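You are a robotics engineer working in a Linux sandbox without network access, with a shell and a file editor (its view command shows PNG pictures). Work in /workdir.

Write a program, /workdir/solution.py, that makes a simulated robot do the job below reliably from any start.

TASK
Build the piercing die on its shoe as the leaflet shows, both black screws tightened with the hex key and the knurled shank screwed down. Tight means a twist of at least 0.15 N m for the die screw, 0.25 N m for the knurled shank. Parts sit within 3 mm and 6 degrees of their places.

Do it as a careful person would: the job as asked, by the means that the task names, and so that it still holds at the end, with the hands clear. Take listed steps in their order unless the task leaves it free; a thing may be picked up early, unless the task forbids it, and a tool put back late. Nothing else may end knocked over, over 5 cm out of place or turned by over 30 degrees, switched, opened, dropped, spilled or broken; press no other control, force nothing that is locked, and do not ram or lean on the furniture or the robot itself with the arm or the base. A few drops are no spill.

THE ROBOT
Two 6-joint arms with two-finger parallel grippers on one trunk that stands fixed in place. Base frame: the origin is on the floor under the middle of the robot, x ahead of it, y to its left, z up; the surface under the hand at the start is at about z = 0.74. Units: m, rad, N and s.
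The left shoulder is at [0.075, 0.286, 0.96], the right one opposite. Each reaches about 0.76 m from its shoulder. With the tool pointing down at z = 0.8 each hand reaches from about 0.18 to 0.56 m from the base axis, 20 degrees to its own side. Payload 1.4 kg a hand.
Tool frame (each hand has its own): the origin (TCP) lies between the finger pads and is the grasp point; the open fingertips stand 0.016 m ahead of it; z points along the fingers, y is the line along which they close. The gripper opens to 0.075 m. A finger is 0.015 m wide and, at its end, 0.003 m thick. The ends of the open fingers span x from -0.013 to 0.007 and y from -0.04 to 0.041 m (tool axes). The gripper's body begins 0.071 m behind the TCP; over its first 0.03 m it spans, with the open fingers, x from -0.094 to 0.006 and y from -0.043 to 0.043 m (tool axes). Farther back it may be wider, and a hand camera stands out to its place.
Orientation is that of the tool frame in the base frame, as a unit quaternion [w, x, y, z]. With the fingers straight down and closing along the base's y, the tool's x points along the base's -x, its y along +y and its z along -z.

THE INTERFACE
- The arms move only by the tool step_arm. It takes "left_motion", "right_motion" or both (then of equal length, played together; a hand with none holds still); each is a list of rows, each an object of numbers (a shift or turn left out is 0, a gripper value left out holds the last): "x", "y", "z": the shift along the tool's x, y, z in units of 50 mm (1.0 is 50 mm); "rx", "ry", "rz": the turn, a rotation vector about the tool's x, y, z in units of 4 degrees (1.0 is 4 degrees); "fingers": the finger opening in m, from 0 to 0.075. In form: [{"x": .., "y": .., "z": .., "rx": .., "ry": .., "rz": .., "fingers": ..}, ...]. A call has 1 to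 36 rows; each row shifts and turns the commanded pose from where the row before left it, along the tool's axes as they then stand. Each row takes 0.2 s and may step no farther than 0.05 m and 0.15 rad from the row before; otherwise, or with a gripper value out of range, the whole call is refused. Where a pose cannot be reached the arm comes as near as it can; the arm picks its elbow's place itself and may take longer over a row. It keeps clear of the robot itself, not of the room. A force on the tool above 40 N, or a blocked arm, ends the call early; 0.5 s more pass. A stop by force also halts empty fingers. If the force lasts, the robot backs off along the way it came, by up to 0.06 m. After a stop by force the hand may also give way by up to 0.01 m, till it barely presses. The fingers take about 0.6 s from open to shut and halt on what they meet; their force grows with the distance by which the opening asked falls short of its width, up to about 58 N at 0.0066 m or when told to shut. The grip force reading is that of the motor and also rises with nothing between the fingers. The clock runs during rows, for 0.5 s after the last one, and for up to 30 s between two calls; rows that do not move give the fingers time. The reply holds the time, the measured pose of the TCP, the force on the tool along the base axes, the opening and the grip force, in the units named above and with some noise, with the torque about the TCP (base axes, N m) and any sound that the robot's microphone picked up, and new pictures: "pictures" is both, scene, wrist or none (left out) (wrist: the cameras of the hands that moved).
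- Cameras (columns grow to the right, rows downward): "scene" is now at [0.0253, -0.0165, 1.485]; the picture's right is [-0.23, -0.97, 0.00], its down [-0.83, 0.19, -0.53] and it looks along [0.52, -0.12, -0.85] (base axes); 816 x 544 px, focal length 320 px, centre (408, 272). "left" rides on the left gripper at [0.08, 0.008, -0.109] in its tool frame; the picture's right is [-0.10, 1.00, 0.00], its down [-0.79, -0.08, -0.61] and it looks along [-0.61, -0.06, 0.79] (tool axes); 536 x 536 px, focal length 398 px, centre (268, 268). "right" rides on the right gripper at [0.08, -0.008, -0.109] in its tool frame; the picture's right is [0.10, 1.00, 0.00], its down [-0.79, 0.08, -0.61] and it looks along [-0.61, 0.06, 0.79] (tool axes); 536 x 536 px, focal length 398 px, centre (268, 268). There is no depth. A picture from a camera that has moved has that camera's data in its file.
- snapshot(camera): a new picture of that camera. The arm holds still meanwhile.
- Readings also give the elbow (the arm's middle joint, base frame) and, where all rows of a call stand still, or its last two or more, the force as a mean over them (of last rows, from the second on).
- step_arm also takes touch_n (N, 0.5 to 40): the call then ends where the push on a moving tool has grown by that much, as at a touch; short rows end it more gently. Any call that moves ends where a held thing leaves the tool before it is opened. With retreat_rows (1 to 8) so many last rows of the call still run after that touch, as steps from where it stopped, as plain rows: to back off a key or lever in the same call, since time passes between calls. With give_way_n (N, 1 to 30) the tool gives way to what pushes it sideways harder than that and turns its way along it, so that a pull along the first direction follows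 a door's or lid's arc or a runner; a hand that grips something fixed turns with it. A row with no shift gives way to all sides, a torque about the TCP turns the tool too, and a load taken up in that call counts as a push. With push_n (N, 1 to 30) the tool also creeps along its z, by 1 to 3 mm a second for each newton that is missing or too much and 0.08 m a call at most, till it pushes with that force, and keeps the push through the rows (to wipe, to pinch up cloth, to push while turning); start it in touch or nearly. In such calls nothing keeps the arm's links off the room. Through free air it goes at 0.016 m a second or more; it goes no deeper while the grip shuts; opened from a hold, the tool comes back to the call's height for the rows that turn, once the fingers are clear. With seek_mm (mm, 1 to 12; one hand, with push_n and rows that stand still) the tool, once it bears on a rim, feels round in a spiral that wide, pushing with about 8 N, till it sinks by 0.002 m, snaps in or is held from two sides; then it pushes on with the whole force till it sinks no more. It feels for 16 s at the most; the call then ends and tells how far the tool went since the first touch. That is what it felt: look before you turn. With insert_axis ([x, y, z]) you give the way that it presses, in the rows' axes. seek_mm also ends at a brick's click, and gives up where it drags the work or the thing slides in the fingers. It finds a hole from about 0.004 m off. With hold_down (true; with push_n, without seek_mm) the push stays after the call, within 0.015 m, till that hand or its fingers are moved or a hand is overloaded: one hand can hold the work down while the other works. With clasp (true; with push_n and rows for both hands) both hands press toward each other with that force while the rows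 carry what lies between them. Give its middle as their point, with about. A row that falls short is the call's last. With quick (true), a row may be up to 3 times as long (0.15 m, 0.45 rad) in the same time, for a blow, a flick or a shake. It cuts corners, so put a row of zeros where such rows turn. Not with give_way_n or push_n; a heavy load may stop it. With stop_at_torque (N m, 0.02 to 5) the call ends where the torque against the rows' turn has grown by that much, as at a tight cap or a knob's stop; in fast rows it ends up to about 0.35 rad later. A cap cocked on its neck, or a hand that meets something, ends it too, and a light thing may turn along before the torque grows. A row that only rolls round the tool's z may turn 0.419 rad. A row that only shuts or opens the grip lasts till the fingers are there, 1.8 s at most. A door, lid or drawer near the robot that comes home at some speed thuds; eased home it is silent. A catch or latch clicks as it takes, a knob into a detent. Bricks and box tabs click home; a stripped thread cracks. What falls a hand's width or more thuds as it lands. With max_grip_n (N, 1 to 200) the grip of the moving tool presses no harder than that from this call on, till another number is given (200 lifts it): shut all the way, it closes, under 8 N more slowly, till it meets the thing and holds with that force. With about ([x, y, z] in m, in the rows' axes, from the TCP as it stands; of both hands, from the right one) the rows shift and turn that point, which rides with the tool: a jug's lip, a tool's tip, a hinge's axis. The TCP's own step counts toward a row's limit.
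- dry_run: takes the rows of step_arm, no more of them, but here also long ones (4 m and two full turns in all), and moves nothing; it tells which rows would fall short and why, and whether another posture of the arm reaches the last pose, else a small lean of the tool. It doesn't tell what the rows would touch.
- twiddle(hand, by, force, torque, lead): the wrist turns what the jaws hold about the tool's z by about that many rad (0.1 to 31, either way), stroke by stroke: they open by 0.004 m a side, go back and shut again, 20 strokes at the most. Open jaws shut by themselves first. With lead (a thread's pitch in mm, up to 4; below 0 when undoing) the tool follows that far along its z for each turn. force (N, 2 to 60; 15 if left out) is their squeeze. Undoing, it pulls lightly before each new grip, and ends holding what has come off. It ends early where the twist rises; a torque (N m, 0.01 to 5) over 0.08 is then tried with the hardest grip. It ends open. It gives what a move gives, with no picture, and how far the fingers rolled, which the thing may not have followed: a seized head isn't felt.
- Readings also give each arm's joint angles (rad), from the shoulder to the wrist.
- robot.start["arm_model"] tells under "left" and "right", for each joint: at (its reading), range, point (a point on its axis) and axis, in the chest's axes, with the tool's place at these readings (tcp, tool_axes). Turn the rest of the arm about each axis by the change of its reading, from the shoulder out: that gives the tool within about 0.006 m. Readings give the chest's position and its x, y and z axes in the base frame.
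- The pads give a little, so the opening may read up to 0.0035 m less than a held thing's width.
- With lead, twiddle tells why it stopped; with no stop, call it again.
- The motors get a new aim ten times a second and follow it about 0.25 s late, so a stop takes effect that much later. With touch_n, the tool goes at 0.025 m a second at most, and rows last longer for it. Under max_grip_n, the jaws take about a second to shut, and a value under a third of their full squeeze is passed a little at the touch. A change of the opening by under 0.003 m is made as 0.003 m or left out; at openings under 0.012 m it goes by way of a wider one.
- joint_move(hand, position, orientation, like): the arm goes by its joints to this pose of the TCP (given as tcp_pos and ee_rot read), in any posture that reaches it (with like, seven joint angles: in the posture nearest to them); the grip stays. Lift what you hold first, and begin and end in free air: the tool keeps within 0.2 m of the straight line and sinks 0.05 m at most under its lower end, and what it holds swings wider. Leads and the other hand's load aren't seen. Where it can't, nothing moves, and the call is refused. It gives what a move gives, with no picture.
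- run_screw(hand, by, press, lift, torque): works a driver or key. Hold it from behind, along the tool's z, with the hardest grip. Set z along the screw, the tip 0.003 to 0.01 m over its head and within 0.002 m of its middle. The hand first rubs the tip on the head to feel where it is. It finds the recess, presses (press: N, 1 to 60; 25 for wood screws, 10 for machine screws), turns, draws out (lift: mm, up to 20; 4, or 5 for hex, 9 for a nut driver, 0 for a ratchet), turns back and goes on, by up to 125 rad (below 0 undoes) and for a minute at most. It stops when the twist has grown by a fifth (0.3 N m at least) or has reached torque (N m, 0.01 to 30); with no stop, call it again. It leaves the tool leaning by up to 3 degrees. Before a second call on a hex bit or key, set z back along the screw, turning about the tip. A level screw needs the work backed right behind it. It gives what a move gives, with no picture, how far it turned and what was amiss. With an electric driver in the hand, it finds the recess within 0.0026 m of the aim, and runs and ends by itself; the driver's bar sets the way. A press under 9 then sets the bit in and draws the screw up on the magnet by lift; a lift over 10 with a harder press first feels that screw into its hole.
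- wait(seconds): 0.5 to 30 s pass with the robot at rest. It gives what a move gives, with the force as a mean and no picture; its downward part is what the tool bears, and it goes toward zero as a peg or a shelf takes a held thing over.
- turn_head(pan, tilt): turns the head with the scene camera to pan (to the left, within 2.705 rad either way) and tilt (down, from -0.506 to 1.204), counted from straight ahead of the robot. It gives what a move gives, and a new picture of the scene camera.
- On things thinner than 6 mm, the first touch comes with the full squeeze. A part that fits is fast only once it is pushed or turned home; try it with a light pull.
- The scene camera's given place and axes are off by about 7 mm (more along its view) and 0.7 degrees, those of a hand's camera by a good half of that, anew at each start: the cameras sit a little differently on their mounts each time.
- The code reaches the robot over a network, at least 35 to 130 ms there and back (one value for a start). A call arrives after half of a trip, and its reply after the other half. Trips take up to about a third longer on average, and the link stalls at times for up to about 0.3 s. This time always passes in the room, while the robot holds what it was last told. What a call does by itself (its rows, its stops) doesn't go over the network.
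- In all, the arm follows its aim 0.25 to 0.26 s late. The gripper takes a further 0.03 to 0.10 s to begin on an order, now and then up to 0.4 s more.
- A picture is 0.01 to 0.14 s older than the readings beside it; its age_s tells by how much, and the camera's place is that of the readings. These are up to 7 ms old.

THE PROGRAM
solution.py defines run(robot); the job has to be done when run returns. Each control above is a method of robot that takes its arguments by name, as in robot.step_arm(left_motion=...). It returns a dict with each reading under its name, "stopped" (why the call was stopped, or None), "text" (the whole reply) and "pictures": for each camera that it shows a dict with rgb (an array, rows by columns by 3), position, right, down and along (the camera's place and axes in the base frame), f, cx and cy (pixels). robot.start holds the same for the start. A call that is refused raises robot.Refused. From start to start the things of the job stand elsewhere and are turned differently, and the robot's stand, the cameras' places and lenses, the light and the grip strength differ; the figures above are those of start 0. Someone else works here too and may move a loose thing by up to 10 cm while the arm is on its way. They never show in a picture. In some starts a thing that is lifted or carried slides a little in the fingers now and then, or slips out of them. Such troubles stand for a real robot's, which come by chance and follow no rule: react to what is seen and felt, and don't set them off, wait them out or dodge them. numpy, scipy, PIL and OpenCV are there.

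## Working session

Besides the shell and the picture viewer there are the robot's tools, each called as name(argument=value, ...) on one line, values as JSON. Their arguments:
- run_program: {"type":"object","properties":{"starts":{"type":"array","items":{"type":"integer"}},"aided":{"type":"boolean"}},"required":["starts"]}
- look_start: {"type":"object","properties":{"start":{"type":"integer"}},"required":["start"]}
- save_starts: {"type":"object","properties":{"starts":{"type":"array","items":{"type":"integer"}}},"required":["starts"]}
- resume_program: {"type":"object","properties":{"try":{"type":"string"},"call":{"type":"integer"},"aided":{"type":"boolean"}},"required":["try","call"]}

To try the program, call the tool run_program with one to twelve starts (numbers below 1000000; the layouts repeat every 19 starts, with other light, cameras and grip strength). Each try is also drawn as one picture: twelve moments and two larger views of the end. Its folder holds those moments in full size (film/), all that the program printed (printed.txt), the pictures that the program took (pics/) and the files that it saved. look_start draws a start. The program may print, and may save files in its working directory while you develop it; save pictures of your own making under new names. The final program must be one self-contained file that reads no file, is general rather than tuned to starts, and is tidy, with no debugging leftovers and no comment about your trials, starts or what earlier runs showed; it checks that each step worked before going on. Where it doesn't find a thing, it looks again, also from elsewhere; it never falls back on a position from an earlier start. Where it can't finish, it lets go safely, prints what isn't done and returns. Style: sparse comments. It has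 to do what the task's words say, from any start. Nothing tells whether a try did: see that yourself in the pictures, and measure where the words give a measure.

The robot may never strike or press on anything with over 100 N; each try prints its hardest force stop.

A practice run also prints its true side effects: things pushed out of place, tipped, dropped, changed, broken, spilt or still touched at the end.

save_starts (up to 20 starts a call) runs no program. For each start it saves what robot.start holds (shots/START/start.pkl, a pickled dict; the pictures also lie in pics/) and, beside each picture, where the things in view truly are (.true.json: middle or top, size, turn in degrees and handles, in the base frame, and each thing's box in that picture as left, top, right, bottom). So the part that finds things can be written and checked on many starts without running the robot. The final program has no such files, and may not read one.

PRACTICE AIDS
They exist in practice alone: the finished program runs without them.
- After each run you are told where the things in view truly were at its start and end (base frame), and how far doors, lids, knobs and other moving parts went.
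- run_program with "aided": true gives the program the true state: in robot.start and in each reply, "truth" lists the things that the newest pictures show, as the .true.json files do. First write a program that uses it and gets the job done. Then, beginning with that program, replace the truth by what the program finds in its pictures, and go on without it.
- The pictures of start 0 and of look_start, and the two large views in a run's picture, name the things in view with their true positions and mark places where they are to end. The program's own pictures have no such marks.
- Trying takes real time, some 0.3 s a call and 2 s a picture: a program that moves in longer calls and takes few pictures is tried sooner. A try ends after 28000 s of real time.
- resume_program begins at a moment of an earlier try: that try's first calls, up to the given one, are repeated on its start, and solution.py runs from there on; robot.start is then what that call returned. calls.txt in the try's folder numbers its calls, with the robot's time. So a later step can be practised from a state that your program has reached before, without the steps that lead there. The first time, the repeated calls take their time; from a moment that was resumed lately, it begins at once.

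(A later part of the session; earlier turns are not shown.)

```bash
cd /workdir && cat src/m8_hands.py
```

```text
# ---------------------------------------------------------------- watching one hand with the other

class Watcher(Planner):
    """Measures a part against its hosts with both hand cameras."""

    def vantages(self, arm, points, swept):
        """Poses of the other hand, clear of this one's poses, that give some points a second line of sight."""
        observer = self.partner(arm)
        neighbour = np.vstack([arm.skeleton(T) for T in swept])
        obstacles, screen = Obstacles(self.others()), Obstacles([*self.others(), whole_hand(arm)])
        everything = Obstacles([*self.others(), *(Thing(self.held.kind, T @ self.grip) for T in swept if self.held)])
        clutter = Obstacles([t for t in self.others() if not t.firm])
        cloud, middle, poses = self.cloud(observer, 75), points.mean(0), []
        for _ in range(3000):
            T = self.aim(observer, middle, *self.random.uniform((190, -100, 5, -25), (600, 100, 60, 25)), row=150)
            if (observer.margin(T) > 0.05 and not screen.hidden(points, (T @ observer.eye)[:3, 3]).any()
                    and self.gap(cloud, T, everything) > 20 and apart(observer.skeleton(T), neighbour) > 45):
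                poses.append(T)
                if len(poses) == 100:
                    break
        own = arm.pose @ arm.eye
        rays = np.array([own, *(T @ observer.eye for T in poses)])[:, :3, 3] - middle
        sights = unit(rays) / norm(rays, axis=1)[:, None] * np.sqrt(np.clip(4 * unit(rays)[:, 2:], 0.1, 1))
        sights *= [[1 - 0.9 * clutter.hidden(ring(*middle, 14, 8)[0], middle + ray).mean()] for ray in rays]
        worth = abs(np.cross(sights[:, None], sights)[..., 2])
        local = apply(inverse(own), points)
        sees = (abs(local[:, :2] / local[:, 2:]) < 0.6).all() and not obstacles.hidden(points, own[:3, 3]).any()
        worth[0] *= 2 * (sees and unit(rays[0])[2] > 0.27)
        worth[:, 0] = 0
        while worth.max() > 0:
            pair = [i for i in np.unravel_index(worth.argmax(), worth.shape) if i]
            route = [observer.pose] + [poses[i - 1] for i in pair]
            barred = [i for i, A, B in zip(pair, route, route[1:]) if not self.path(observer, A, B, 75, 0)]
            if not barred:
                note('  vantages', len(poses), [(round(norm(rays[i])), round(np.degrees(np.arctan2(*rays[i, 1::-1]))), round(np.degrees(np.arcsin(unit(rays[i])[2])))) for i in pair], 'barred', (worth.sum(1) + worth.sum(0) == 0).sum())  #dbg
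                return route[1:]
            worth[barred[0]] = worth[:, barred[0]] = 0
        note('  NO vantages')  #dbg
        return []

    def observe(self, arm, vantages, seat):
        """Views of both hands, set right by a seat's hosts. The vantages are visited back and forth."""
        observer, hand = self.partner(arm), whole_hand(arm)
        views = [self.look(arm)]
        for T in vantages:
            if norm(observer.pose[:3, 3] - T[:3, 3]) < 10 or self.approach(observer, T):
                views.append(self.look(observer))
                views[-1].screens = [hand]
        vantages.reverse()
        if self.held:
            self.held.pose = arm.pose @ self.grip
        return self.by_hosts(views, seat)

    def by_hosts(self, views, seat):
        group = Group(seat.hosts, seat.entry)
        for view in views:
            fit = Fit([view], group, group.pose, loose(2, 0.005), self.things, (7, 4, 2, 2))
            view.play = (2 if view is views[0] else 3.5) * np.eye(3)
            if fit.share > 0.45 and fit.count > 20:
                view.pose = group.pose @ inverse(fit.pose) @ view.pose
                view.play = np.linalg.cholesky(fit.covariance[:3, :3] + 0.1 * np.eye(3))
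            elif fit.count > 20: shot(self, view, 'nohost', *seat.hosts)  #dbg
            note('   host', view.arm.name, fit.share, fit.count, untwist(inverse(group.pose) @ fit.pose) * [1, 1, 1, 57, 57, 57], norm(view.play, axis=1))  #dbg
        return views

    def fit_in_hand(self, views, tool, grip, doubt=1.0):
        slip = adjoint(inverse(grip) @ shift(z=8)) @ np.diag([1.5, 0.5, 1.5, 0.006, 0.025, 0.006])
        return wide_fit(views, self.held, tool @ grip, doubt * slip, self.others(), self.random)

    def track(self, views):
        """Sets right how the held thing sits in the fingers, and where the hand is. The first view is its own.

        Returns the share of its outline that was found.
        """
        arm, thing = self.holder, self.held
        tool = views[0].pose @ inverse(arm.eye)
        fit = self.fit_in_hand(views, tool, self.grip, self.doubt)
        for sunk in (0, 5, 10) if fit.share < 0.78 else ():
            slid = self.fit_in_hand(views, shift(z=-sunk) @ tool, self.grip, 1 if sunk else 2.5)
            if slid.share > fit.share + 0.1 and slid.share * slid.count > 1.15 * fit.share * fit.count + 8:
                note('  SLID', sunk, fit.share, fit.count, slid.share, slid.count, (slid.pose - fit.pose)[:3, 3])  #dbg
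                fit = slid
        before = arm.pose @ self.grip  #dbg
        if fit.share > 0.4:
            self.grip, self.doubt = inverse(tool) @ fit.poses[0], 0.6
            arm.astray = arm.astray + fit.pose[:3, 3] - (arm.pose @ self.grip)[:3, 3]
        thing.pose = arm.pose @ self.grip
        note('   track', len(views), fit.share, fit.count, fit.pose[:3, 3] - before[:3, 3], 'slip', fit.moved * [1.5, .5, 1.5, .34, 1.43, .34], 'arm', arm.astray, np.sqrt(fit.covariance.diagonal()[:3]) if fit.share else '')  #dbg
        for view, T in zip(views, fit.poses): shot(self, view, 'track', Thing(thing.kind, T))  #dbg
        return fit.share


# ---------------------------------------------------------------- handling parts

# Where a part is tried when it lands on the rim of its hole.
PECKS = [(r * np.cos(a), r * np.sin(a)) for r, count in ((0, 2), (1.8, 6), (3.6, 10))
         for a in np.arange(count) * 2 * np.pi / count + r]


class Handler(Watcher):
    """Picks parts up and sets them down."""

    def descend(self, arm, goal, point, offsets, tolerance=5.0):
        """Steps down through offsets from a pose, steering a point of the tool back over its place.

        Returns the pose that has to be asked for to get there.
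        """
        trim = np.zeros(3)
        for _ in range(3):
            for offset in offsets:
                self.slide(arm, shift(*trim + offset) @ goal, 10)
                miss = apply(goal, point) + offset - apply(arm.pose, point)
                if miss[2] < -5.5 and arm.force[2] > 6:
                    note('   blocked', miss, offset, arm.force)  #dbg
                    raise Trouble(f'the {arm.name} hand lands on something')
                trim += 0.7 * np.clip(miss, -4, 4)
            note('   miss', miss)  #dbg
            if norm(miss[:2]) < tolerance:
                break
        if norm(miss) > 10:
            raise Trouble(f'the {arm.name} hand does not get to its place')
        return shift(*trim) @ goal

    def way_down(self, thing, stance, goal):
        """Offsets for the way down to a grip; they give way to what leaves a finger little room."""
        cloud, across = self.cloud(stance.arm, stance.opening), unit(goal[:3, 1] * (1, 1, 0))
        points, walls, part = apply(goal, cloud[:, :3]), Obstacles(self.others(thing)), Obstacles([thing])

        def room(offset):
            return min(4.5, (walls.distance(points + offset, 60) - cloud[:, 3]).min(), part.distance(points + offset).min() + 1.5)

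        offsets = [max((y * across + z * UP for y in (0, -1, 1, -2, 2, -3, 3, -4, 4)), key=room)
                   for z in (min(stance.rise, 20), 10, 4, 0)]
        if min(map(room, offsets)) < -2.5:
            raise Trouble(f'the {thing.kind} lies too close to something')
        return offsets

    def press_down(self, arm, goal, point, step=6.0):
        """Lowers the tool to a pose, or till it bears on something. Returns how far a point of it is short."""
        level, free = apply(goal, point)[2], min(arm.force[2], 3)
        height = short = apply(arm.pose, point)[2] - level
        while True:
            height = max(min(short - step, height - 2), -1)
            stopped = self.follow(arm, [shift(z=height) @ goal], 3)
            short = apply(arm.pose, point)[2] - level
            if stopped or height == -1 or short - height > step * (0.7 if arm.force[2] > free + 4 else 1.6):
                note('   down', short, height, apply(arm.pose, point)[:2] - apply(goal, point)[:2], 'F', arm.force, free)  #dbg
                return short

    def spot(self, thing, view):
        """Finds a part anew near where it was."""
        others = self.others(thing)
        evidence = [Evidence(view, self.bench, [t for t in self.fixed() if t is not thing])]
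        guess = Guess(thing.kind, thing.pose, evidence, others).search(8, rad(16)).or_reversed()
        if guess.quality < 0.8:
            rival = Guess(thing.kind, thing.pose, evidence, others).search(24, rad(40))
            guess = rival if rival.quality > max(guess.quality + 0.3, 0.7) else guess
        pose = guess.thing.pose
        fit = Fit([view], thing, pose, sliding(thing, pose, 1.5, 0.05, 0.5), others, (4, 3, 2, 2))
        if guess.quality < 0.5:
            rival = wide_fit([view], thing, thing.pose, sliding(thing, thing.pose, 2, 0.05, 0.5), others, self.random)
            fit = max(fit, rival, key=lambda fit: fit.share)
        note('  spot', thing.kind, 'q', guess.quality, guess.cover, 'share', fit.share, fit.count, guess.thing.middle - thing.middle, fit.moved if fit.share else '')  #dbg
        shot(self, view, 'spot', Thing(thing.kind, fit.pose if fit.share > 0.4 else pose))  #dbg
        if guess.quality < 0.25 and fit.share <= 0.4:
            raise Lost(thing, 'is not where it was')
        thing.pose = fit.pose if fit.share > 0.4 else pose

    def sight(self, thing, view):
        """Sets a hand right by its view of a part whose place is known. Returns whether that was seen."""
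        others, view.play = self.others(thing), 2 * np.eye(3)
        lean = 0.02 * (thing.kind == 'key') * np.eye(6)[:, 3:5]
        fit = wide_fit([view], thing, thing.pose, np.c_[sliding(thing, thing.pose, 0.5, 0.03), lean], others, self.random)
        note('  sight', thing.kind, fit.share, fit.count, fit.pose[:3, 3] - fit.poses[0][:3, 3])  #dbg
        shot(self, view, 'spot', Thing(thing.kind, fit.poses[0]))  #dbg
        if fit.share > 0.4:
            view.arm.astray = view.arm.astray + thing.pose[:3, 3] - fit.poses[0][:3, 3]
        return fit.share > 0.3

    def look_down(self, arm, thing, near):
        """A steep view of a part, from a place near a pose."""
        obstacles, screen, cloud = Obstacles(self.others()), Obstacles(self.others(thing)), self.cloud(arm, 75)
        points, best = apply(thing.pose, thing.shape.skin[::5]), (np.inf, None)
        for _ in range(600):
            T = self.aim(arm, thing.middle, *self.random.uniform((190, -70, -10, -15), (400, 70, 45, 15)))
            eye = (T @ arm.eye)[:3, 3]
            cost = (norm(eye - thing.middle) / 60 + 20 * max(0.75 - unit(eye - thing.middle)[2], 0)
                    + norm(untwist(inverse(near) @ T)[3:]))
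            if cost < best[0] and arm.margin(T) > 0.05 and self.gap(cloud, T, obstacles) > 20:
                best = min(best, (cost + 8 * screen.hidden(points, eye).mean(), T), key=lambda choice: choice[0])
        if best[1] is not None:
            self.approach(arm, best[1])
        return self.look(arm)

    def pick(self, thing, stance):
        arm, hold = stance.arm, stance.hold
        variant, hover = inverse(thing.pose) @ stance.part, shift(z=stance.rise) @ stance.tool
        eye, pinch = (hover @ arm.eye)[:3, 3], apply(stance.tool, hold.pinch)
        around = pinch + np.vstack([np.eye(3)[:2], -np.eye(3)[:2]]) * 10
        poor = unit(eye - pinch)[2] < 0.5 or Obstacles(self.others(thing)).hidden(around, eye).sum() > 1
        stowed = self.stand in stance.seat.hosts
        self.use(arm)
        if poor and not stowed:
            self.spot(thing, self.look_down(arm, thing, hover))
        clouds = {w: self.cloud(arm, w) for w in np.minimum(stance.opening + np.array((10, 20)), 75)}
        roomy = [w for w, cloud in clouds.items()
                 if min(self.gap(cloud, hover, Obstacles(self.others())), self.berth(arm, cloud, hover)) > 5]
        self.travel(arm, hover, max(roomy, default=stance.opening))
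        (self.sight if poor or stowed else self.spot)(thing, self.look(arm))
        thing.pose = thing.pose @ variant
        stance.astray = (arm.astray + (stance.part - thing.pose)[:3, 3]).clip(-4, 4)
        goal = thing.pose @ hold.askew(stance.skew)
        if norm(goal[:3, :3] - stance.tool[:3, :3]) > 0.7 or norm((goal - stance.tool)[:3, 3]) > 13 or arm.margin(goal) < -0.03:
            raise Trouble(f'the {thing.kind} lies otherwise than it seemed')
        offsets = self.way_down(thing, stance, goal)
        if np.any(np.array(offsets)[:, :2]): note('  aside', norm(np.array(offsets)[:, :2], axis=1))  #dbg
        self.slide(arm, shift(*offsets[0][:2], stance.rise) @ goal, fingers=stance.opening)
        self.descend(arm, goal, (0, 0, 10), offsets)
        self.stay(arm, 1, fingers=0)
        note('  grip', arm.width, hold.width, untwist(inverse(goal) @ arm.pose) * [1, 1, 1, 57, 57, 57])  #dbg
        if not -3.6 < arm.width - hold.width < 1:
            self.let_go(arm, stance)
            raise Lost(thing, 'did not come between the fingers')
        slip = untwist(inverse(arm.pose) @ goal) * (1, 0, 1, 0, 1, 0)
        self.holder, self.held, self.clamp = arm, thing, arm.width
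        self.grip, self.doubt = twist(slip) @ inverse(hold.pose), 1.0
        self.slide(arm, shift(z=max(stance.rise, 35)) @ goal, 8)
        if stance.skew:
            view = self.look(arm)
            grips = [twist(slip) @ inverse(hold.askew(angle)) for angle in np.linspace(0, stance.skew, 4)]
            shares = [self.fit_in_hand([view], arm.pose, grip).share for grip in grips]
            note('  skew', stance.skew, np.array(shares))  #dbg
            if max(shares) > shares[0] + 0.1:
                self.grip = grips[np.argmax(shares)]
                raise Trouble(f'the {thing.kind} sits askew in the fingers')

    def let_go(self, arm, stance):
        if self.held:
            self.send(arm, [shift(z=1) @ arm.reading])
            self.held.pose = arm.pose @ self.grip
        self.holder = self.held = None
        self.stay(arm, 1, fingers=stance.opening)
        self.slide(arm, shift(z=stance.rise) @ arm.pose)

    def insert(self, stance):
        """Puts the held part into or onto its hosts. Returns the vantages from which that was watched."""
        arm, seat = stance.arm, stance.seat
        hover = shift(z=stance.rise) @ stance.part @ inverse(self.grip)
        self.travel(arm, hover)
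        arm.astray, jams = stance.astray, 0
        vantages = self.vantages(arm, seat.entry + np.outer((4, 12), UP), [hover, stance.tool])
        for attempt, (x, y) in enumerate(PECKS):
            if self.track(self.observe(arm, vantages, seat)) < 0.33 and attempt > 2:
                break
            foot, goal = self.grip[:3, 3], shift(x, y) @ stance.part @ inverse(self.grip)
            goal = self.descend(arm, goal, foot, np.outer(seat.depth + np.array((9, 5, 2.5)), UP), 1.2)
            short = self.push_in(stance, goal, vantages)
            jams += short < seat.depth
            if short < 6 or jams == 3:
                return vantages
            note('  PECK', x, y, short)  #dbg
            self.slide(arm, shift(z=seat.depth + 10) @ goal)
        raise Trouble(f'the {self.held.kind} does not go in')

    def push_in(self, stance, goal, vantages):
        """Lowers the held part, and looks where the feel leaves a doubt. Returns how far it stuck short, or inf."""
        arm, seat, kind = stance.arm, stance.seat, self.held.kind
        short = stance.drop + self.press_down(arm, shift(z=stance.drop) @ goal, self.grip[:3, 3])
        if short > seat.depth - 2:
            return np.inf
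        if short < min(stance.drop + 3, seat.depth - 10) and kind not in ('shank', 'key'):
            return 0
        self.track(self.observe(arm, vantages, seat))
        foot = self.held.pose[:3, 3] - seat.entry
        note('  foot', foot)  #dbg
        if foot[2] > (-6 if kind == 'key' else -4) or norm(foot[:2]) > (1.8 if kind == 'shank' else 3 if foot[2] > -7 else 7):
            return np.inf
        short = foot[2] + seat.depth - stance.drop
        if short < 4 or kind == 'shank':
            return 0
        for i, (x, y) in enumerate(PECKS[1:8 if foot[2] < -12 else 2]):
            goal = shift(2 * x, 2 * y, stance.drop) @ stance.part @ inverse(self.grip)
            if i:
                self.slide(arm, shift(z=foot[2] + seat.depth - stance.drop + 6) @ goal, 4)
            if (short := self.press_down(arm, goal, self.grip[:3, 3], 7 if i else 9)) < 4.5:
                break
        return short

    def centre(self, stance, vantages):
        """Shifts the held part, which has play in its seat, till it rests in the middle."""
        for _ in range(3):
            self.track(self.observe(stance.arm, vantages, stance.seat))
            note('  centre', (self.held.pose - stance.part)[:3, 3])  #dbg
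            if norm((self.held.pose - stance.part)[:2, 3]) < 1.1:
                return
            self.land(stance, 0.8)

    def land(self, stance, tolerance=5.0):
        arm, foot = stance.arm, self.grip[:3, 3]
        goal = self.descend(arm, stance.part @ inverse(self.grip), foot, np.outer((9, 6, 4), UP), tolerance)
        self.press_down(arm, goal, foot)

    def set_down(self, stance):
        """Brings the held part to a seat and lets go."""
        thing, arm, seat = self.held, stance.arm, stance.seat
        self.use(arm)
        if seat.hosts:
            vantages = self.insert(stance)
            if thing.kind == 'plate':
                self.centre(stance, vantages)
        else:
            self.travel(arm, shift(z=stance.rise) @ stance.part @ inverse(self.grip))
            self.track([self.look(arm)])
            self.land(stance)
        if stance.turn:
            self.follow(arm, [about(seat.entry, a) @ arm.pose for a in np.linspace(0, stance.turn, 8)], 15)
        self.let_go(arm, stance)
        thing.pose, thing.seat = seat.pose, seat
        if self.stand in seat.hosts:
            thing.pose = about(seat.entry, stance.turn) @ stance.part
            if not self.sight(thing, self.look_down(arm, thing, arm.pose)):
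                raise Lost(thing, 'is not in its stand')
        elif seat.hosts:
            self.inspect(thing, self.observe(arm, vantages, seat))

    def lay_down(self, rest):
        """Sets the held part on a free place, the same way up as in a pose in which it rested."""
        arm, thing, hold = self.holder, self.held, Hold(inverse(self.grip), (0, 0, 0), self.clamp, 0)
        rest = shift(*-rest[:2, 3], -apply(rest, thing.shape.vertices)[:, 2].min()) @ rest
        opening, obstacles = min(self.clamp + 15, 75), Obstacles(self.others())
        cloud = self.cloud(arm, opening)

        def ease(tool):
            margin = min(arm.margin(tool), arm.margin(shift(z=40) @ tool), 0.3)
            if margin < 0:
                return margin
            gap = (obstacles.distance(apply(tool, cloud[:, :3]), 80) - cloud[:, 3]).min()
            return min(margin, gap / 40, self.berth(arm, cloud, tool) / 60)

        tool = max((flat(x, y, rad(yaw)) @ rest @ hold.pose for x, y in self.free_places(thing, 12) for yaw in range(0, 360, 15)), key=ease)
        note('  lay down', tool[:3, 3], ease(tool))  #dbg
        if ease(tool) < 0:
            raise Trouble(f'there is no place for the {thing.kind}')
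        self.set_down(Stance(Seat(tool @ self.grip), arm, hold, tool, 40, 0, opening, 0))

    def inspect(self, thing, views):
        """Checks that a part that was let go sits in its seat. A bad verdict needs a second look."""
        seat, play = thing.seat, 0.5 if thing.shape.round else 2
        poses = [shift(z=z) @ seat.pose for z in (0, *np.arange(5, seat.depth + 3, 4))]
        for second in (False, True):
            if second:
                top = ring(*thing.pose[:2, 3], thing.pose[2, 3] + thing.shape.height + 2, 5, 6)[0]
                views = self.by_hosts(self.sweep(top, 3), seat) or views
            fits = [Fit(views, thing, T, sliding(thing, T, play, 0.02, 1.5), self.others(thing), (4, 3, 2, 2)) for T in poses]
            best = max(fits, key=lambda fit: fit.share + 0.12 * (fit is fits[0]))
            off = best.pose[:3, 3] - seat.pose[:3, 3]
            note('  inspect', thing.kind, best.share, best.count, off, np.degrees(wrap(yaw_of(best.pose) - yaw_of(seat.pose))), [round(float(f.share), 2) for f in fits][:6], self.near(Thing(thing.kind, seat.pose)))  #dbg
            for view, T in zip(views, best.poses): shot(self, view, 'seat', Thing(thing.kind, T))  #dbg
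            gone = best.share < 0.35 and fits[0].count > 30
            thing.pose = best.pose if not gone and (off[2] > 3.5 or not thing.shape.round) else seat.pose
            if not gone and off[2] < 3.5 and norm(off[:2]) < 3:
                return
            note('DOUBT')  #dbg
        if gone:
            raise Lost(thing, 'is not in its place')
        raise Trouble(f'the {thing.kind} does not sit right')
```

```bash
cd /workdir && cat src/m7_plan.py src/m9_build.py src/m9_main.py
```

```text
# ---------------------------------------------------------------- choosing grasps

# Which solids of a part the fingers may take, and how far under their tops.
GRIPPED = {'pin': {0: (7, 10, 14)}, 'button': {1: (3, 5), 0: (7, 10)}, 'screw': {1: (2.5, 4.5), 0: (11, 14)},
           'pillar': {0: (18, 35, 55)}, 'spring': {0: (10, 18)}, 'bush': {1: (3, 5), 0: (8, 11)},
           'punch': {1: (4, 6), 0: (15,)}, 'shank': {2: (10, 18), 1: (5,)}, 'block': {0: (6, 8)}, 'plate': {0: (8, 10)},
           'key': {0: (25, 40)}}
PINCHES = ((4, 14), (3, 13), (1.5, 11), (0, 8), (-3, 3))


def on_pads(points):
    x, z = points[:, 0], points[:, 2]
    return (x < 6) & (z < 15) & (z > -12) & (x > np.interp(-z, -FINGER[:, 0], FINGER[:, 1]) + 1)


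class Hold:
    """A way to hold a part: the tool's pose in the part's frame, and the width between the fingers."""

    def __init__(self, pose, pinch, width, cost):
        self.pose, self.pinch, self.width, self.cost = pose, pinch, width, cost

    def askew(self, angle):
        """The tool's pose for a grip in which the jaws swing the part round by an angle."""
        point = apply(self.pose, self.pinch)
        return shift(*point) @ rot_x(angle) @ shift(*-point) @ self.pose


@cache
def holds(kind):
    shape, found = SHAPES[kind], []
    itself = Obstacles([Thing(kind, np.eye(4))])
    finger, hand = hand_cloud(0)
    for index, depths in GRIPPED[kind].items():
        solid = shape.solids[index]
        middle, half = solid.pose[2, 3], solid.half
        ways = [(0, 2 * half[1], 0)] * (kind != 'key') + [(np.pi / 2, 2 * half[0], 2)] * (kind in ('block', 'key'))
        span = np.arange(0.25 - half[2], half[2], 0.5)
        face = np.array(list(product([0] if solid.round else (-6, -3, 0, 3, 6), [0], middle + span)))
        tilts = [t for t in (*range(-160, 161, 8), 52, 60) if solid.round or abs(t) < 65]
        for (turn, width, extra), tilt, depth, (x, z) in product(ways, tilts, depths, PINCHES):
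            T = rot_z(turn) @ shift(z=middle + half[2] - depth) @ pointing(0, rad(tilt)) @ shift(-x, 0, -z)
            contact = on_pads(apply(inverse(T), apply(rot_z(turn), face))).mean() * 2 * half[2]
            cloud = np.vstack([finger + (0, width / 2 + 3, 0, 0), hand])
            collar = itself.each(apply(T, finger[:, :3] + (0, width / 2, 0)))[itself.half[:, 0, 0] > half[0]]
            if contact > 4 and (collar > 2.5).all() and (itself.distance(apply(T, cloud[:, :3]), 70) - cloud[:, 3]).min() > 1:
                found.append(Hold(T, (x, 0, z), width, extra + 14 / min(contact, 20) + max(z - 11, 0) ** 2 / 6))
    if shape.round and shape.height < 66:
        for side, (x, z) in product((-1, 1), PINCHES[:4]):
            T = shift(z=shape.height / 2) @ rot_x(side * np.pi / 2) @ shift(-x, 0, -z)
            found.append(Hold(T, (x, 0, z), shape.height, 4 + z / 4))
    return found


def variants(kind, pose, step):
    """The poses in which a part looks the same."""
    shape = SHAPES[kind]
    if not shape.round:
        return [pose, pose @ rot_z(np.pi)]
    if pose[2, 2] < -0.9 and kind in REVERSIBLE:
        pose = pose @ shift(z=shape.height) @ rot_x(np.pi)
    if abs(pose[2, 2]) > 0.9:
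        return [pose @ rot_z(rad(a)) for a in range(0, 360, step)]
    ends = [pose] + [pose @ shift(z=shape.height) @ rot_x(np.pi)] * (kind in REVERSIBLE)
    return [T @ rot_z(np.arctan2(T[2, 1], T[2, 0]) + rad(a)) for T in ends for a in (*range(0, 360, 15), -7, 7, 173, 187)]


class Seat:
    """A pose for a part: on a flat top, or in or on hosts, which it meets at the height of their mouth."""

    def __init__(self, pose, hosts=(), mouth=None):
        self.pose, self.hosts, self.mouth = pose, hosts, mouth

    @property
    def depth(self):
        return self.mouth - self.pose[2, 3]

    @property
    def entry(self):
        return np.r_[self.pose[:2, 3], self.mouth]


class Stance:
    """Where a hand stands at a seat, how far it rises from there, how early it lets go and how wide it opens."""
    astray, turn = np.zeros(3), 0.0

    def __init__(self, seat, arm, hold, tool, rise, drop, opening, cost, skew=0.0):
        self.seat, self.arm, self.hold, self.tool, self.skew = seat, arm, hold, tool, skew
        self.part = tool @ inverse(hold.askew(skew))
        self.rise, self.drop, self.opening, self.cost = rise, drop, opening, cost


class Site:
    """The ways in which the hands can come straight down on a part in a seat."""

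    def __init__(self, body, thing, seat, drops=(0,), others=None, skews=(0,), step=15):
        self.body, self.seat, self.drops, self.known = body, seat, drops, {}
        pose = seat.pose
        self.holds, parts = holds(thing.kind), np.array(variants(thing.kind, pose, step))
        others = others or body.others(thing)
        self.firm = Obstacles([t for t in others if t.firm])
        self.loose = Obstacles([t for t in others if not t.firm])
        self.tools = tools = np.concatenate([parts @ np.array([h.askew(a) if a else h.pose for h in self.holds])[:, None]
                                             for a in skews], 1)
        top = apply(pose, thing.shape.vertices)[:, 2].max()
        self.rises = np.maximum(top + 26 - tools[..., 2, 3], 20 if seat.mouth is None else seat.depth + 12)
        tilt, lean = np.arccos(-tools[..., 2, 2].clip(-1, 1)), abs(tools[..., 2, 1])
        usable = (tilt < 1.45) & (lean < 0.6)
        self.skews = np.repeat(skews, len(parts))
        awkward = 1.35 * tilt ** 2 + 8 * lean + 10 * abs(self.skews)
        ends = np.array([tools[usable]] * 2)
        ends[1, :, 2, 3] += self.rises[usable]
        self.strain = {}
        for arm in body.arms:
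            margin = np.zeros(usable.shape)
            margin[usable] = arm.margin(ends).min(0)
            self.strain[arm] = np.where(margin > 0.015, 0.12 / margin.clip(0.01, 0.6) + awkward, np.inf)

    def stance(self, arm, index):
        if (arm, index) not in self.known:
            self.known[arm, index] = self.search(arm, index)
        return self.known[arm, index]

    def search(self, arm, index):
        hold, strain, best = self.holds[index], self.strain[arm][index], None
        for i in np.argsort(strain)[:np.isfinite(strain).sum()]:
            for drop, room in product(self.drops, (7, 3.5, 2)):
                cost = strain[i] + 10 / room ** 2 + drop / 6
                if best and best.cost < cost + 0.1:
                    continue
                opening, rise = min(hold.width + 2 * room, 75), self.rises[index, i]
                cost += self.crowding(arm, self.body.cloud(arm, opening, hold.width), shift(z=drop) @ self.tools[index, i], rise - drop)
                if cost < (best.cost if best else 50):
                    best = Stance(self.seat, arm, hold, self.tools[index, i], rise, drop, opening, cost, self.skews[i])
        return best

    def crowding(self, arm, cloud, T, rise):
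        points, radii = apply(T, cloud[:, :3]), cloud[:, 3]
        if (points[:, 2] - radii).min() < -0.5:
            return np.inf
        firm, loose = min(6, 6 * ((points[:, 2] + 0.5) / (radii + 0.5)).min() - 5.5), 12
        for z in np.linspace(0, rise, 2 + int(rise / 22)):
            firm = min(firm, (self.firm.distance(points + z * UP, 60) - radii).min())
            if firm < -1.5:
                return np.inf
            loose = min(loose, (self.loose.distance(points + z * UP, 65) - radii).min())
            if loose < 0.8:
                return np.inf
        berth = min(self.body.berth(arm, cloud, shift(z=z) @ T) for z in (0, rise))
        if berth < 0:
            return np.inf
        return 1.8 / max(firm, 0.5) + 3 * max(0.5 - firm, 0) + 12 / loose - 1.3 + 0.3 * max(14 - berth, 0)

    def best_cost(self):
        """The cost of the handiest stance."""
        best = transfer(self, self)
        return best[0] / 2 if best else np.inf


def transfer(source, target, bound=40.0):
    """The cheapest pair of stances that carries a part from one site to another, with its cost."""
    arms, best = list(source.strain), None
    least = np.array([source.strain[arm].min(1) + target.strain[arm].min(1) for arm in arms])
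    least += [hold.cost + 0.5 for hold in source.holds]
    for side, index in zip(*np.unravel_index(np.argsort(least, None), least.shape)):
        if least[side, index] > bound:
            break
        if (a := source.stance(arms[side], index)) and (b := target.stance(arms[side], index)):
            if a.hold.cost + a.cost + b.cost < bound:
                bound = a.hold.cost + a.cost + b.cost
                best = (bound, a, b)
    return best


class Planner(Surveyor):
    """Finds a way to bring a part to a site, with a stop between where one grasp cannot do it."""

    def free_places(self, thing, count, keep_out=()):
        """Clear places on the bench, spread out, the handiest first."""
        grid = np.mgrid[180:700:15, -800:800:15, 10:11].reshape(3, -1).T.astype(float)
        size = max(thing.shape.radius, thing.shape.height / 2)
        grid = grid[self.on_bench(grid, 35 + size)]
        obstacles = Obstacles([*self.others(thing), *keep_out])
        room = np.minimum(obstacles.distance(grid, 200), obstacles.distance(grid + 40 * UP, 200)) - size
        reach = np.array([norm(grid[:, :2] - arm.base[:2], axis=1) for arm in self.arms])
        cost = 900 / np.clip(room, 1, 70) + np.maximum(reach - 400, 0).sum(0) / 12 + np.maximum(300 - reach, 0).sum(0) / 4
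        cost[room < 14] = np.inf
        places = []
        while len(places) < count and np.isfinite(cost.min()):
            places.append(grid[cost.argmin(), :2])
            cost[norm(grid[:, :2] - places[-1], axis=1) < 70] = np.inf
        return places

    def stops(self, thing, keep_out):
        """Sites where a part can be set down on its way, each with a price for the risk."""
        kind, shape = thing.kind, thing.shape
        others = self.others(thing) + [Thing('die', self.shoe.pose)]
        if kind in ('shank', 'pillar', 'screw'):
            taken = Obstacles([t for t in self.things if not t.firm] + list(keep_out))
            foot = shape.solids[0]
            for x, y, z, radius in self.rack.shape.holes:
                pose = self.rack.pose @ shift(x, y, max(6, z - 2 * foot.half[2]))
                if foot.half[0] + 0.2 < radius < foot.half[0] + 2 and taken.distance(apply(pose, shape.skin)).min() > 8:
                    yield Site(self, thing, Seat(pose, [self.rack], z), (0, 4, 8), others), 1
        stands = thing.pose[2, 2] > 0.9 and 0 in RESTS[kind]
        for x, y in self.free_places(thing, 6, keep_out):
            for tilt in RESTS[kind]:
                if tilt == 0 or not stands and tilt < 180:
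                    for yaw in range(0, 360 if tilt else 45 if shape.round else 180, 45):
                        seat = Seat(flat(x, y, rad(yaw)) @ resting(kind, tilt))
                        yield Site(self, thing, seat, others=others), 1.5 * (tilt > 0)

    def seat_of(self, thing):
        if thing.seat:
            return Seat(thing.pose, thing.seat.hosts, thing.seat.mouth)
        for holder in (self.rack, self.stand):
            if Obstacles([holder]).distance(thing.pose[None, :3, 3])[0] < -2:
                return Seat(thing.pose, [holder], 25)
        return Seat(thing.pose)

    def source(self, thing, others=None):
        """The site of a part as it lies. Skewed grips are tried where square ones are awkward."""
        for limit, skew, step in ((7, 0, 15), (12, 1, 10), (0, 3, 6)):
            site = Site(self, thing, self.seat_of(thing), (0,), others, 0.2 * np.arange(-skew, skew + 1), step)
            if site.best_cost() < limit:
                break
        return site

    def in_the_way(self, thing):
        """The loose part that makes a part much harder to take, and the space that the hand needs there."""
        free = self.source(thing, [t for t in self.fixed() if t is not thing])
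        if not free.best_cost() < self.source(thing).best_cost() - 4:
            return None, ()
        stance = transfer(free, free)[1]
        cloud, hand = self.cloud(stance.arm, stance.opening), [shift(z=z) @ stance.tool for z in (0, stance.rise)]
        points, radii = np.vstack([apply(T, cloud[:, :3]) for T in hand]), np.tile(cloud[:, 3], 2)
        loose = [t for t in self.others(thing) if t not in self.fixed()]
        return min(loose, key=lambda t: (Obstacles([t]).distance(points, 99) - radii).min()), [Thing('hand', T) for T in hand]

    def route(self, thing, target, direct=True, keep_out=()):
        """The cost of the best way and the stances of its first leg."""
        source = self.source(thing)
        best = direct and transfer(source, target) or (90.0, None, None)
        floor = source.best_cost() + target.best_cost() + 5
        for site, risk in self.stops(thing, keep_out) if best[0] > floor else ():
            spent = 3 + risk
            if first := transfer(source, site, min(best[0] - spent - 2.5, 40)):
                second = transfer(site, target, min(best[0] - spent - first[0], 40))
                if (total := spent + first[0] + (second[0] if second else 45)) < best[0]:
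                    best = (total, *first[1:])
        return best

    def cut_off(self, thing):
        """Whether the growing die would get between the hands and a part."""
        others, seat = [t for t in self.others(thing) if t.firm], self.seat_of(thing)
        return (Site(self, thing, seat, others=others + [Thing('die', self.shoe.pose)]).best_cost()
                > Site(self, thing, seat, others=others).best_cost() + 2.5)


# ---------------------------------------------------------------- the job

# The leaflet's steps: part, its places on the shoe, height of its foot there, height of the mouth that it meets,
# how early it may be let go, and the parts by which it is aimed.
STEPS = (('pin', PINS, 5, 25, (0, 3, 6), ('shoe',)),
         ('block', ((0, 0),), 25, 40, (0, 3), ('shoe', 'pin')),
         ('button', PUNCHES, 25, 41, (0, 3, 6), ('block',)),
         ('screw', SCREWS, 24.5, 41, (0, 3, 6), ('block', 'button')),
         ('pillar', PILLARS, 5.5, 25, (0,), ('shoe', 'block')),
         ('spring', PILLARS, 25, 116, (0, 8, 16), ('pillar',)),
         ('plate', ((0, 0),), 75, 116, (0,), ('shoe', 'pillar')),
         ('bush', PILLARS, 75, 116, (0, 3, 6), ('pillar',)),
         ('punch', PUNCHES, 56, 93, (0, 4, 8), ('plate',)),
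         ('shank', ((0, 0),), 92.5, 103, (0,), ('plate', 'punch')))


class Builder(Screwer):
    """Works through the leaflet."""

    def __init__(self, robot):
        super().__init__(robot)
        self.jobs = [('find the parts', 'prepare', ())]
        for step in STEPS:
            self.jobs += [(f'fit a {step[0]}', 'fit', (step, place)) for place in step[1]]
            if step[0] == 'screw':
                self.jobs += [('tighten the screws', 'tighten_screws', ()), ('put the key back', 'stow_key', ())]
        self.jobs.append(('screw the shank down', 'tighten_shank', ()))
        self.tight, self.origin = [], None

    def parts(self, kind, firm):
        return [t for t in self.things if t.kind == kind and t.firm == firm]

    def seat(self, step, place):
        kind, _, foot, mouth, _, hosts = step
        pose = self.shoe.pose @ shift(*place, foot)
        if kind in ('punch', 'shank'):
            plate = self.parts('plate', True)[0].pose
            pose = flat(*plate[:2, 3], yaw_of(plate)) @ shift(*place, foot)
        hosts = [t for t in self.things if t.firm and t.kind in hosts]
        if kind in ('spring', 'bush'):
            hosts = [min(hosts, key=lambda t: norm((t.middle - pose[:3, 3])[:2]))]
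        return Seat(pose, hosts, mouth)

    def put_back(self):
        """Returns a held part to where it was taken, or else to a free place."""
        if self.held and not self.origin.skew:
            with suppress(Trouble):
                self.set_down(self.origin)
        if self.held:
            self.lay_down(self.origin.part)

    def attempt(self, action, *arguments):
        """Tries an action; after a mishap the hands are emptied and what was lost is looked for."""
        try:
            try:
                action(*arguments)
                return True
            except Trouble:
                note('TROUBLE', sys.exc_info()[1])  #dbg
                self.put_back()
        except Lost as lost:
            note('LOST', lost)  #dbg
            self.find_again(lost.thing)
        return False

    def carry(self, thing, source, target):
        note(thing.kind, 'plan', source.arm.name, source.cost, target.cost, 'tilt', round(np.degrees(np.arctan2(source.hold.pose[0, 2], -source.hold.pose[2, 2]))), source.hold.pose[:3, 3], 'drop', target.drop, thing.middle, 'to', target.seat.pose[:3, 3])  #dbg
        self.origin = source
        self.pick(thing, source)
        self.set_down(target)

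    def put_aside(self, thing, keep_out=()):
        """Moves a part to a place from which it is easily fitted. Returns whether there was a way."""
        _, places, foot, mouth, drops, _ = next(step for step in STEPS if step[0] == thing.kind)
        fixed = [t for t in self.things if t.firm and t.kind != thing.kind]
        site = Site(self, thing, Seat(self.shoe.pose @ shift(*places[0], foot), (), mouth), drops, fixed)
        _, source, target = self.route(thing, site, False, keep_out)
        if source:
            self.attempt(self.carry, thing, source, target)
        return bool(source)

    def make_room(self, thing):
        """Puts aside what keeps the hands from a part. Returns whether there was such a thing to move."""
        blocker, keep_out = self.in_the_way(thing)
        if blocker: note('make room', thing.kind, blocker.kind)  #dbg
        return bool(blocker) and self.put_aside(blocker, keep_out)

    def bring(self, kind, seat, drops):
        """Brings a loose part of a kind to a seat, and returns it."""
        for _ in range(10):
            if not self.parts(kind, False):
                self.search(self.shoe.middle, np.inf, 0)
            others = [t for t in self.things if t.firm or not (t.seat and t.seat.hosts == seat.hosts and t.kind == kind)]
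            site = Site(self, Thing(kind, seat.pose), seat, drops, others)
            ways = [(*self.route(thing, site), thing) for thing in self.parts(kind, False)]
            if not ways:
                raise Trouble(f'no {kind} is to be seen')
            _, source, target, thing = min(ways, key=lambda way: (way[3] in others, way[0]))
            if (not source or source.cost > 6) and self.make_room(thing):
                continue
            if not source:
                raise Trouble(f'no {kind} is within reach')
            if not self.attempt(self.carry, thing, source, target):
                for hold in holds(kind):
                    hold.cost += 1.5 * (hold.width == source.hold.width and norm((hold.pose - source.hold.pose)[:3, :3]) < 0.3)
            elif target.seat is seat:
                return thing
        raise Trouble(f'the {kind} could not be brought to its place')

    def fit(self, step, place):
        self.bring(step[0], self.seat(step, place), step[4]).firm = True

    def use_key(self):
        screws = [screw for screw in self.parts('screw', True) if screw not in self.tight]
        stance, strokes = self.key_plan(screws)
        self.pick(self.key, stance)
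        self.origin = self.way_back(stance)
        for screw, stroke in zip(screws, strokes):
            save(self)  #dbg
            self.tighten(screw, stroke)
            self.tight.append(screw)
        save(self)  #dbg
        self.set_down(self.origin)

    def tighten_screws(self):
        for _ in range(8):
            self.stow_key()
            self.attempt(self.use_key)
            if len(self.tight) == 2:
                return
        raise Trouble('the screws do not get tight')

    def stow_key(self):
        if not self.key or norm(self.key.middle - self.home.middle) > 20:
            self.bring('key', Seat(self.home.pose, [self.stand], 25), (0,))

    def tighten_shank(self):
        step, place = STEPS[-1], (0, 0)
        for _ in range(3):
            if not self.parts('shank', True):
                self.fit(step, place)
            seat = self.seat(step, place)
            seat.pose = shift(z=-5.2) @ seat.pose
            if self.attempt(self.screw_down, self.parts('shank', True)[0], seat):
                return
        raise Trouble('the shank does not get tight')

    def fetch_early(self):
        """Brings forward the parts that the die would cut off."""
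        for step in STEPS[5:]:
            for thing in self.parts(step[0], False):
                if thing in self.things and self.cut_off(thing):
                    self.make_room(thing)
                    if thing in self.things:
                        self.put_aside(thing)

    def prepare(self):
        self.find_fixtures()
        gather(self, self.reply)  #dbg
        self.calibrate()
        self.map_bench()
        self.take_stock()
        finish(self); save(self)  #dbg
        self.fetch_early()

    def build(self):
        while self.jobs:
            if self.calls: save(self, self.jobs[0][0])  #dbg
            _, method, arguments = self.jobs[0]
            getattr(self, method)(*arguments)
            self.jobs.pop(0)

    def withdraw(self):
        """Lays down what a hand still holds, and takes both hands away."""
        self.put_back()
        for arm in sorted(self.arms, key=lambda arm: -arm.pose[2, 3]):
            self.park(arm)


def run(robot):
    builder = Builder(robot)
    for stage in (builder.build, builder.withdraw):
        try:
            stage()
        except (Trouble, Lost, robot.Refused) as trouble:
            print(f'Stopped: {trouble}.')
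    print('Not done: ' + '; '.join(job[0] for job in builder.jobs) + '.' if builder.jobs else 'The die is built.')
```

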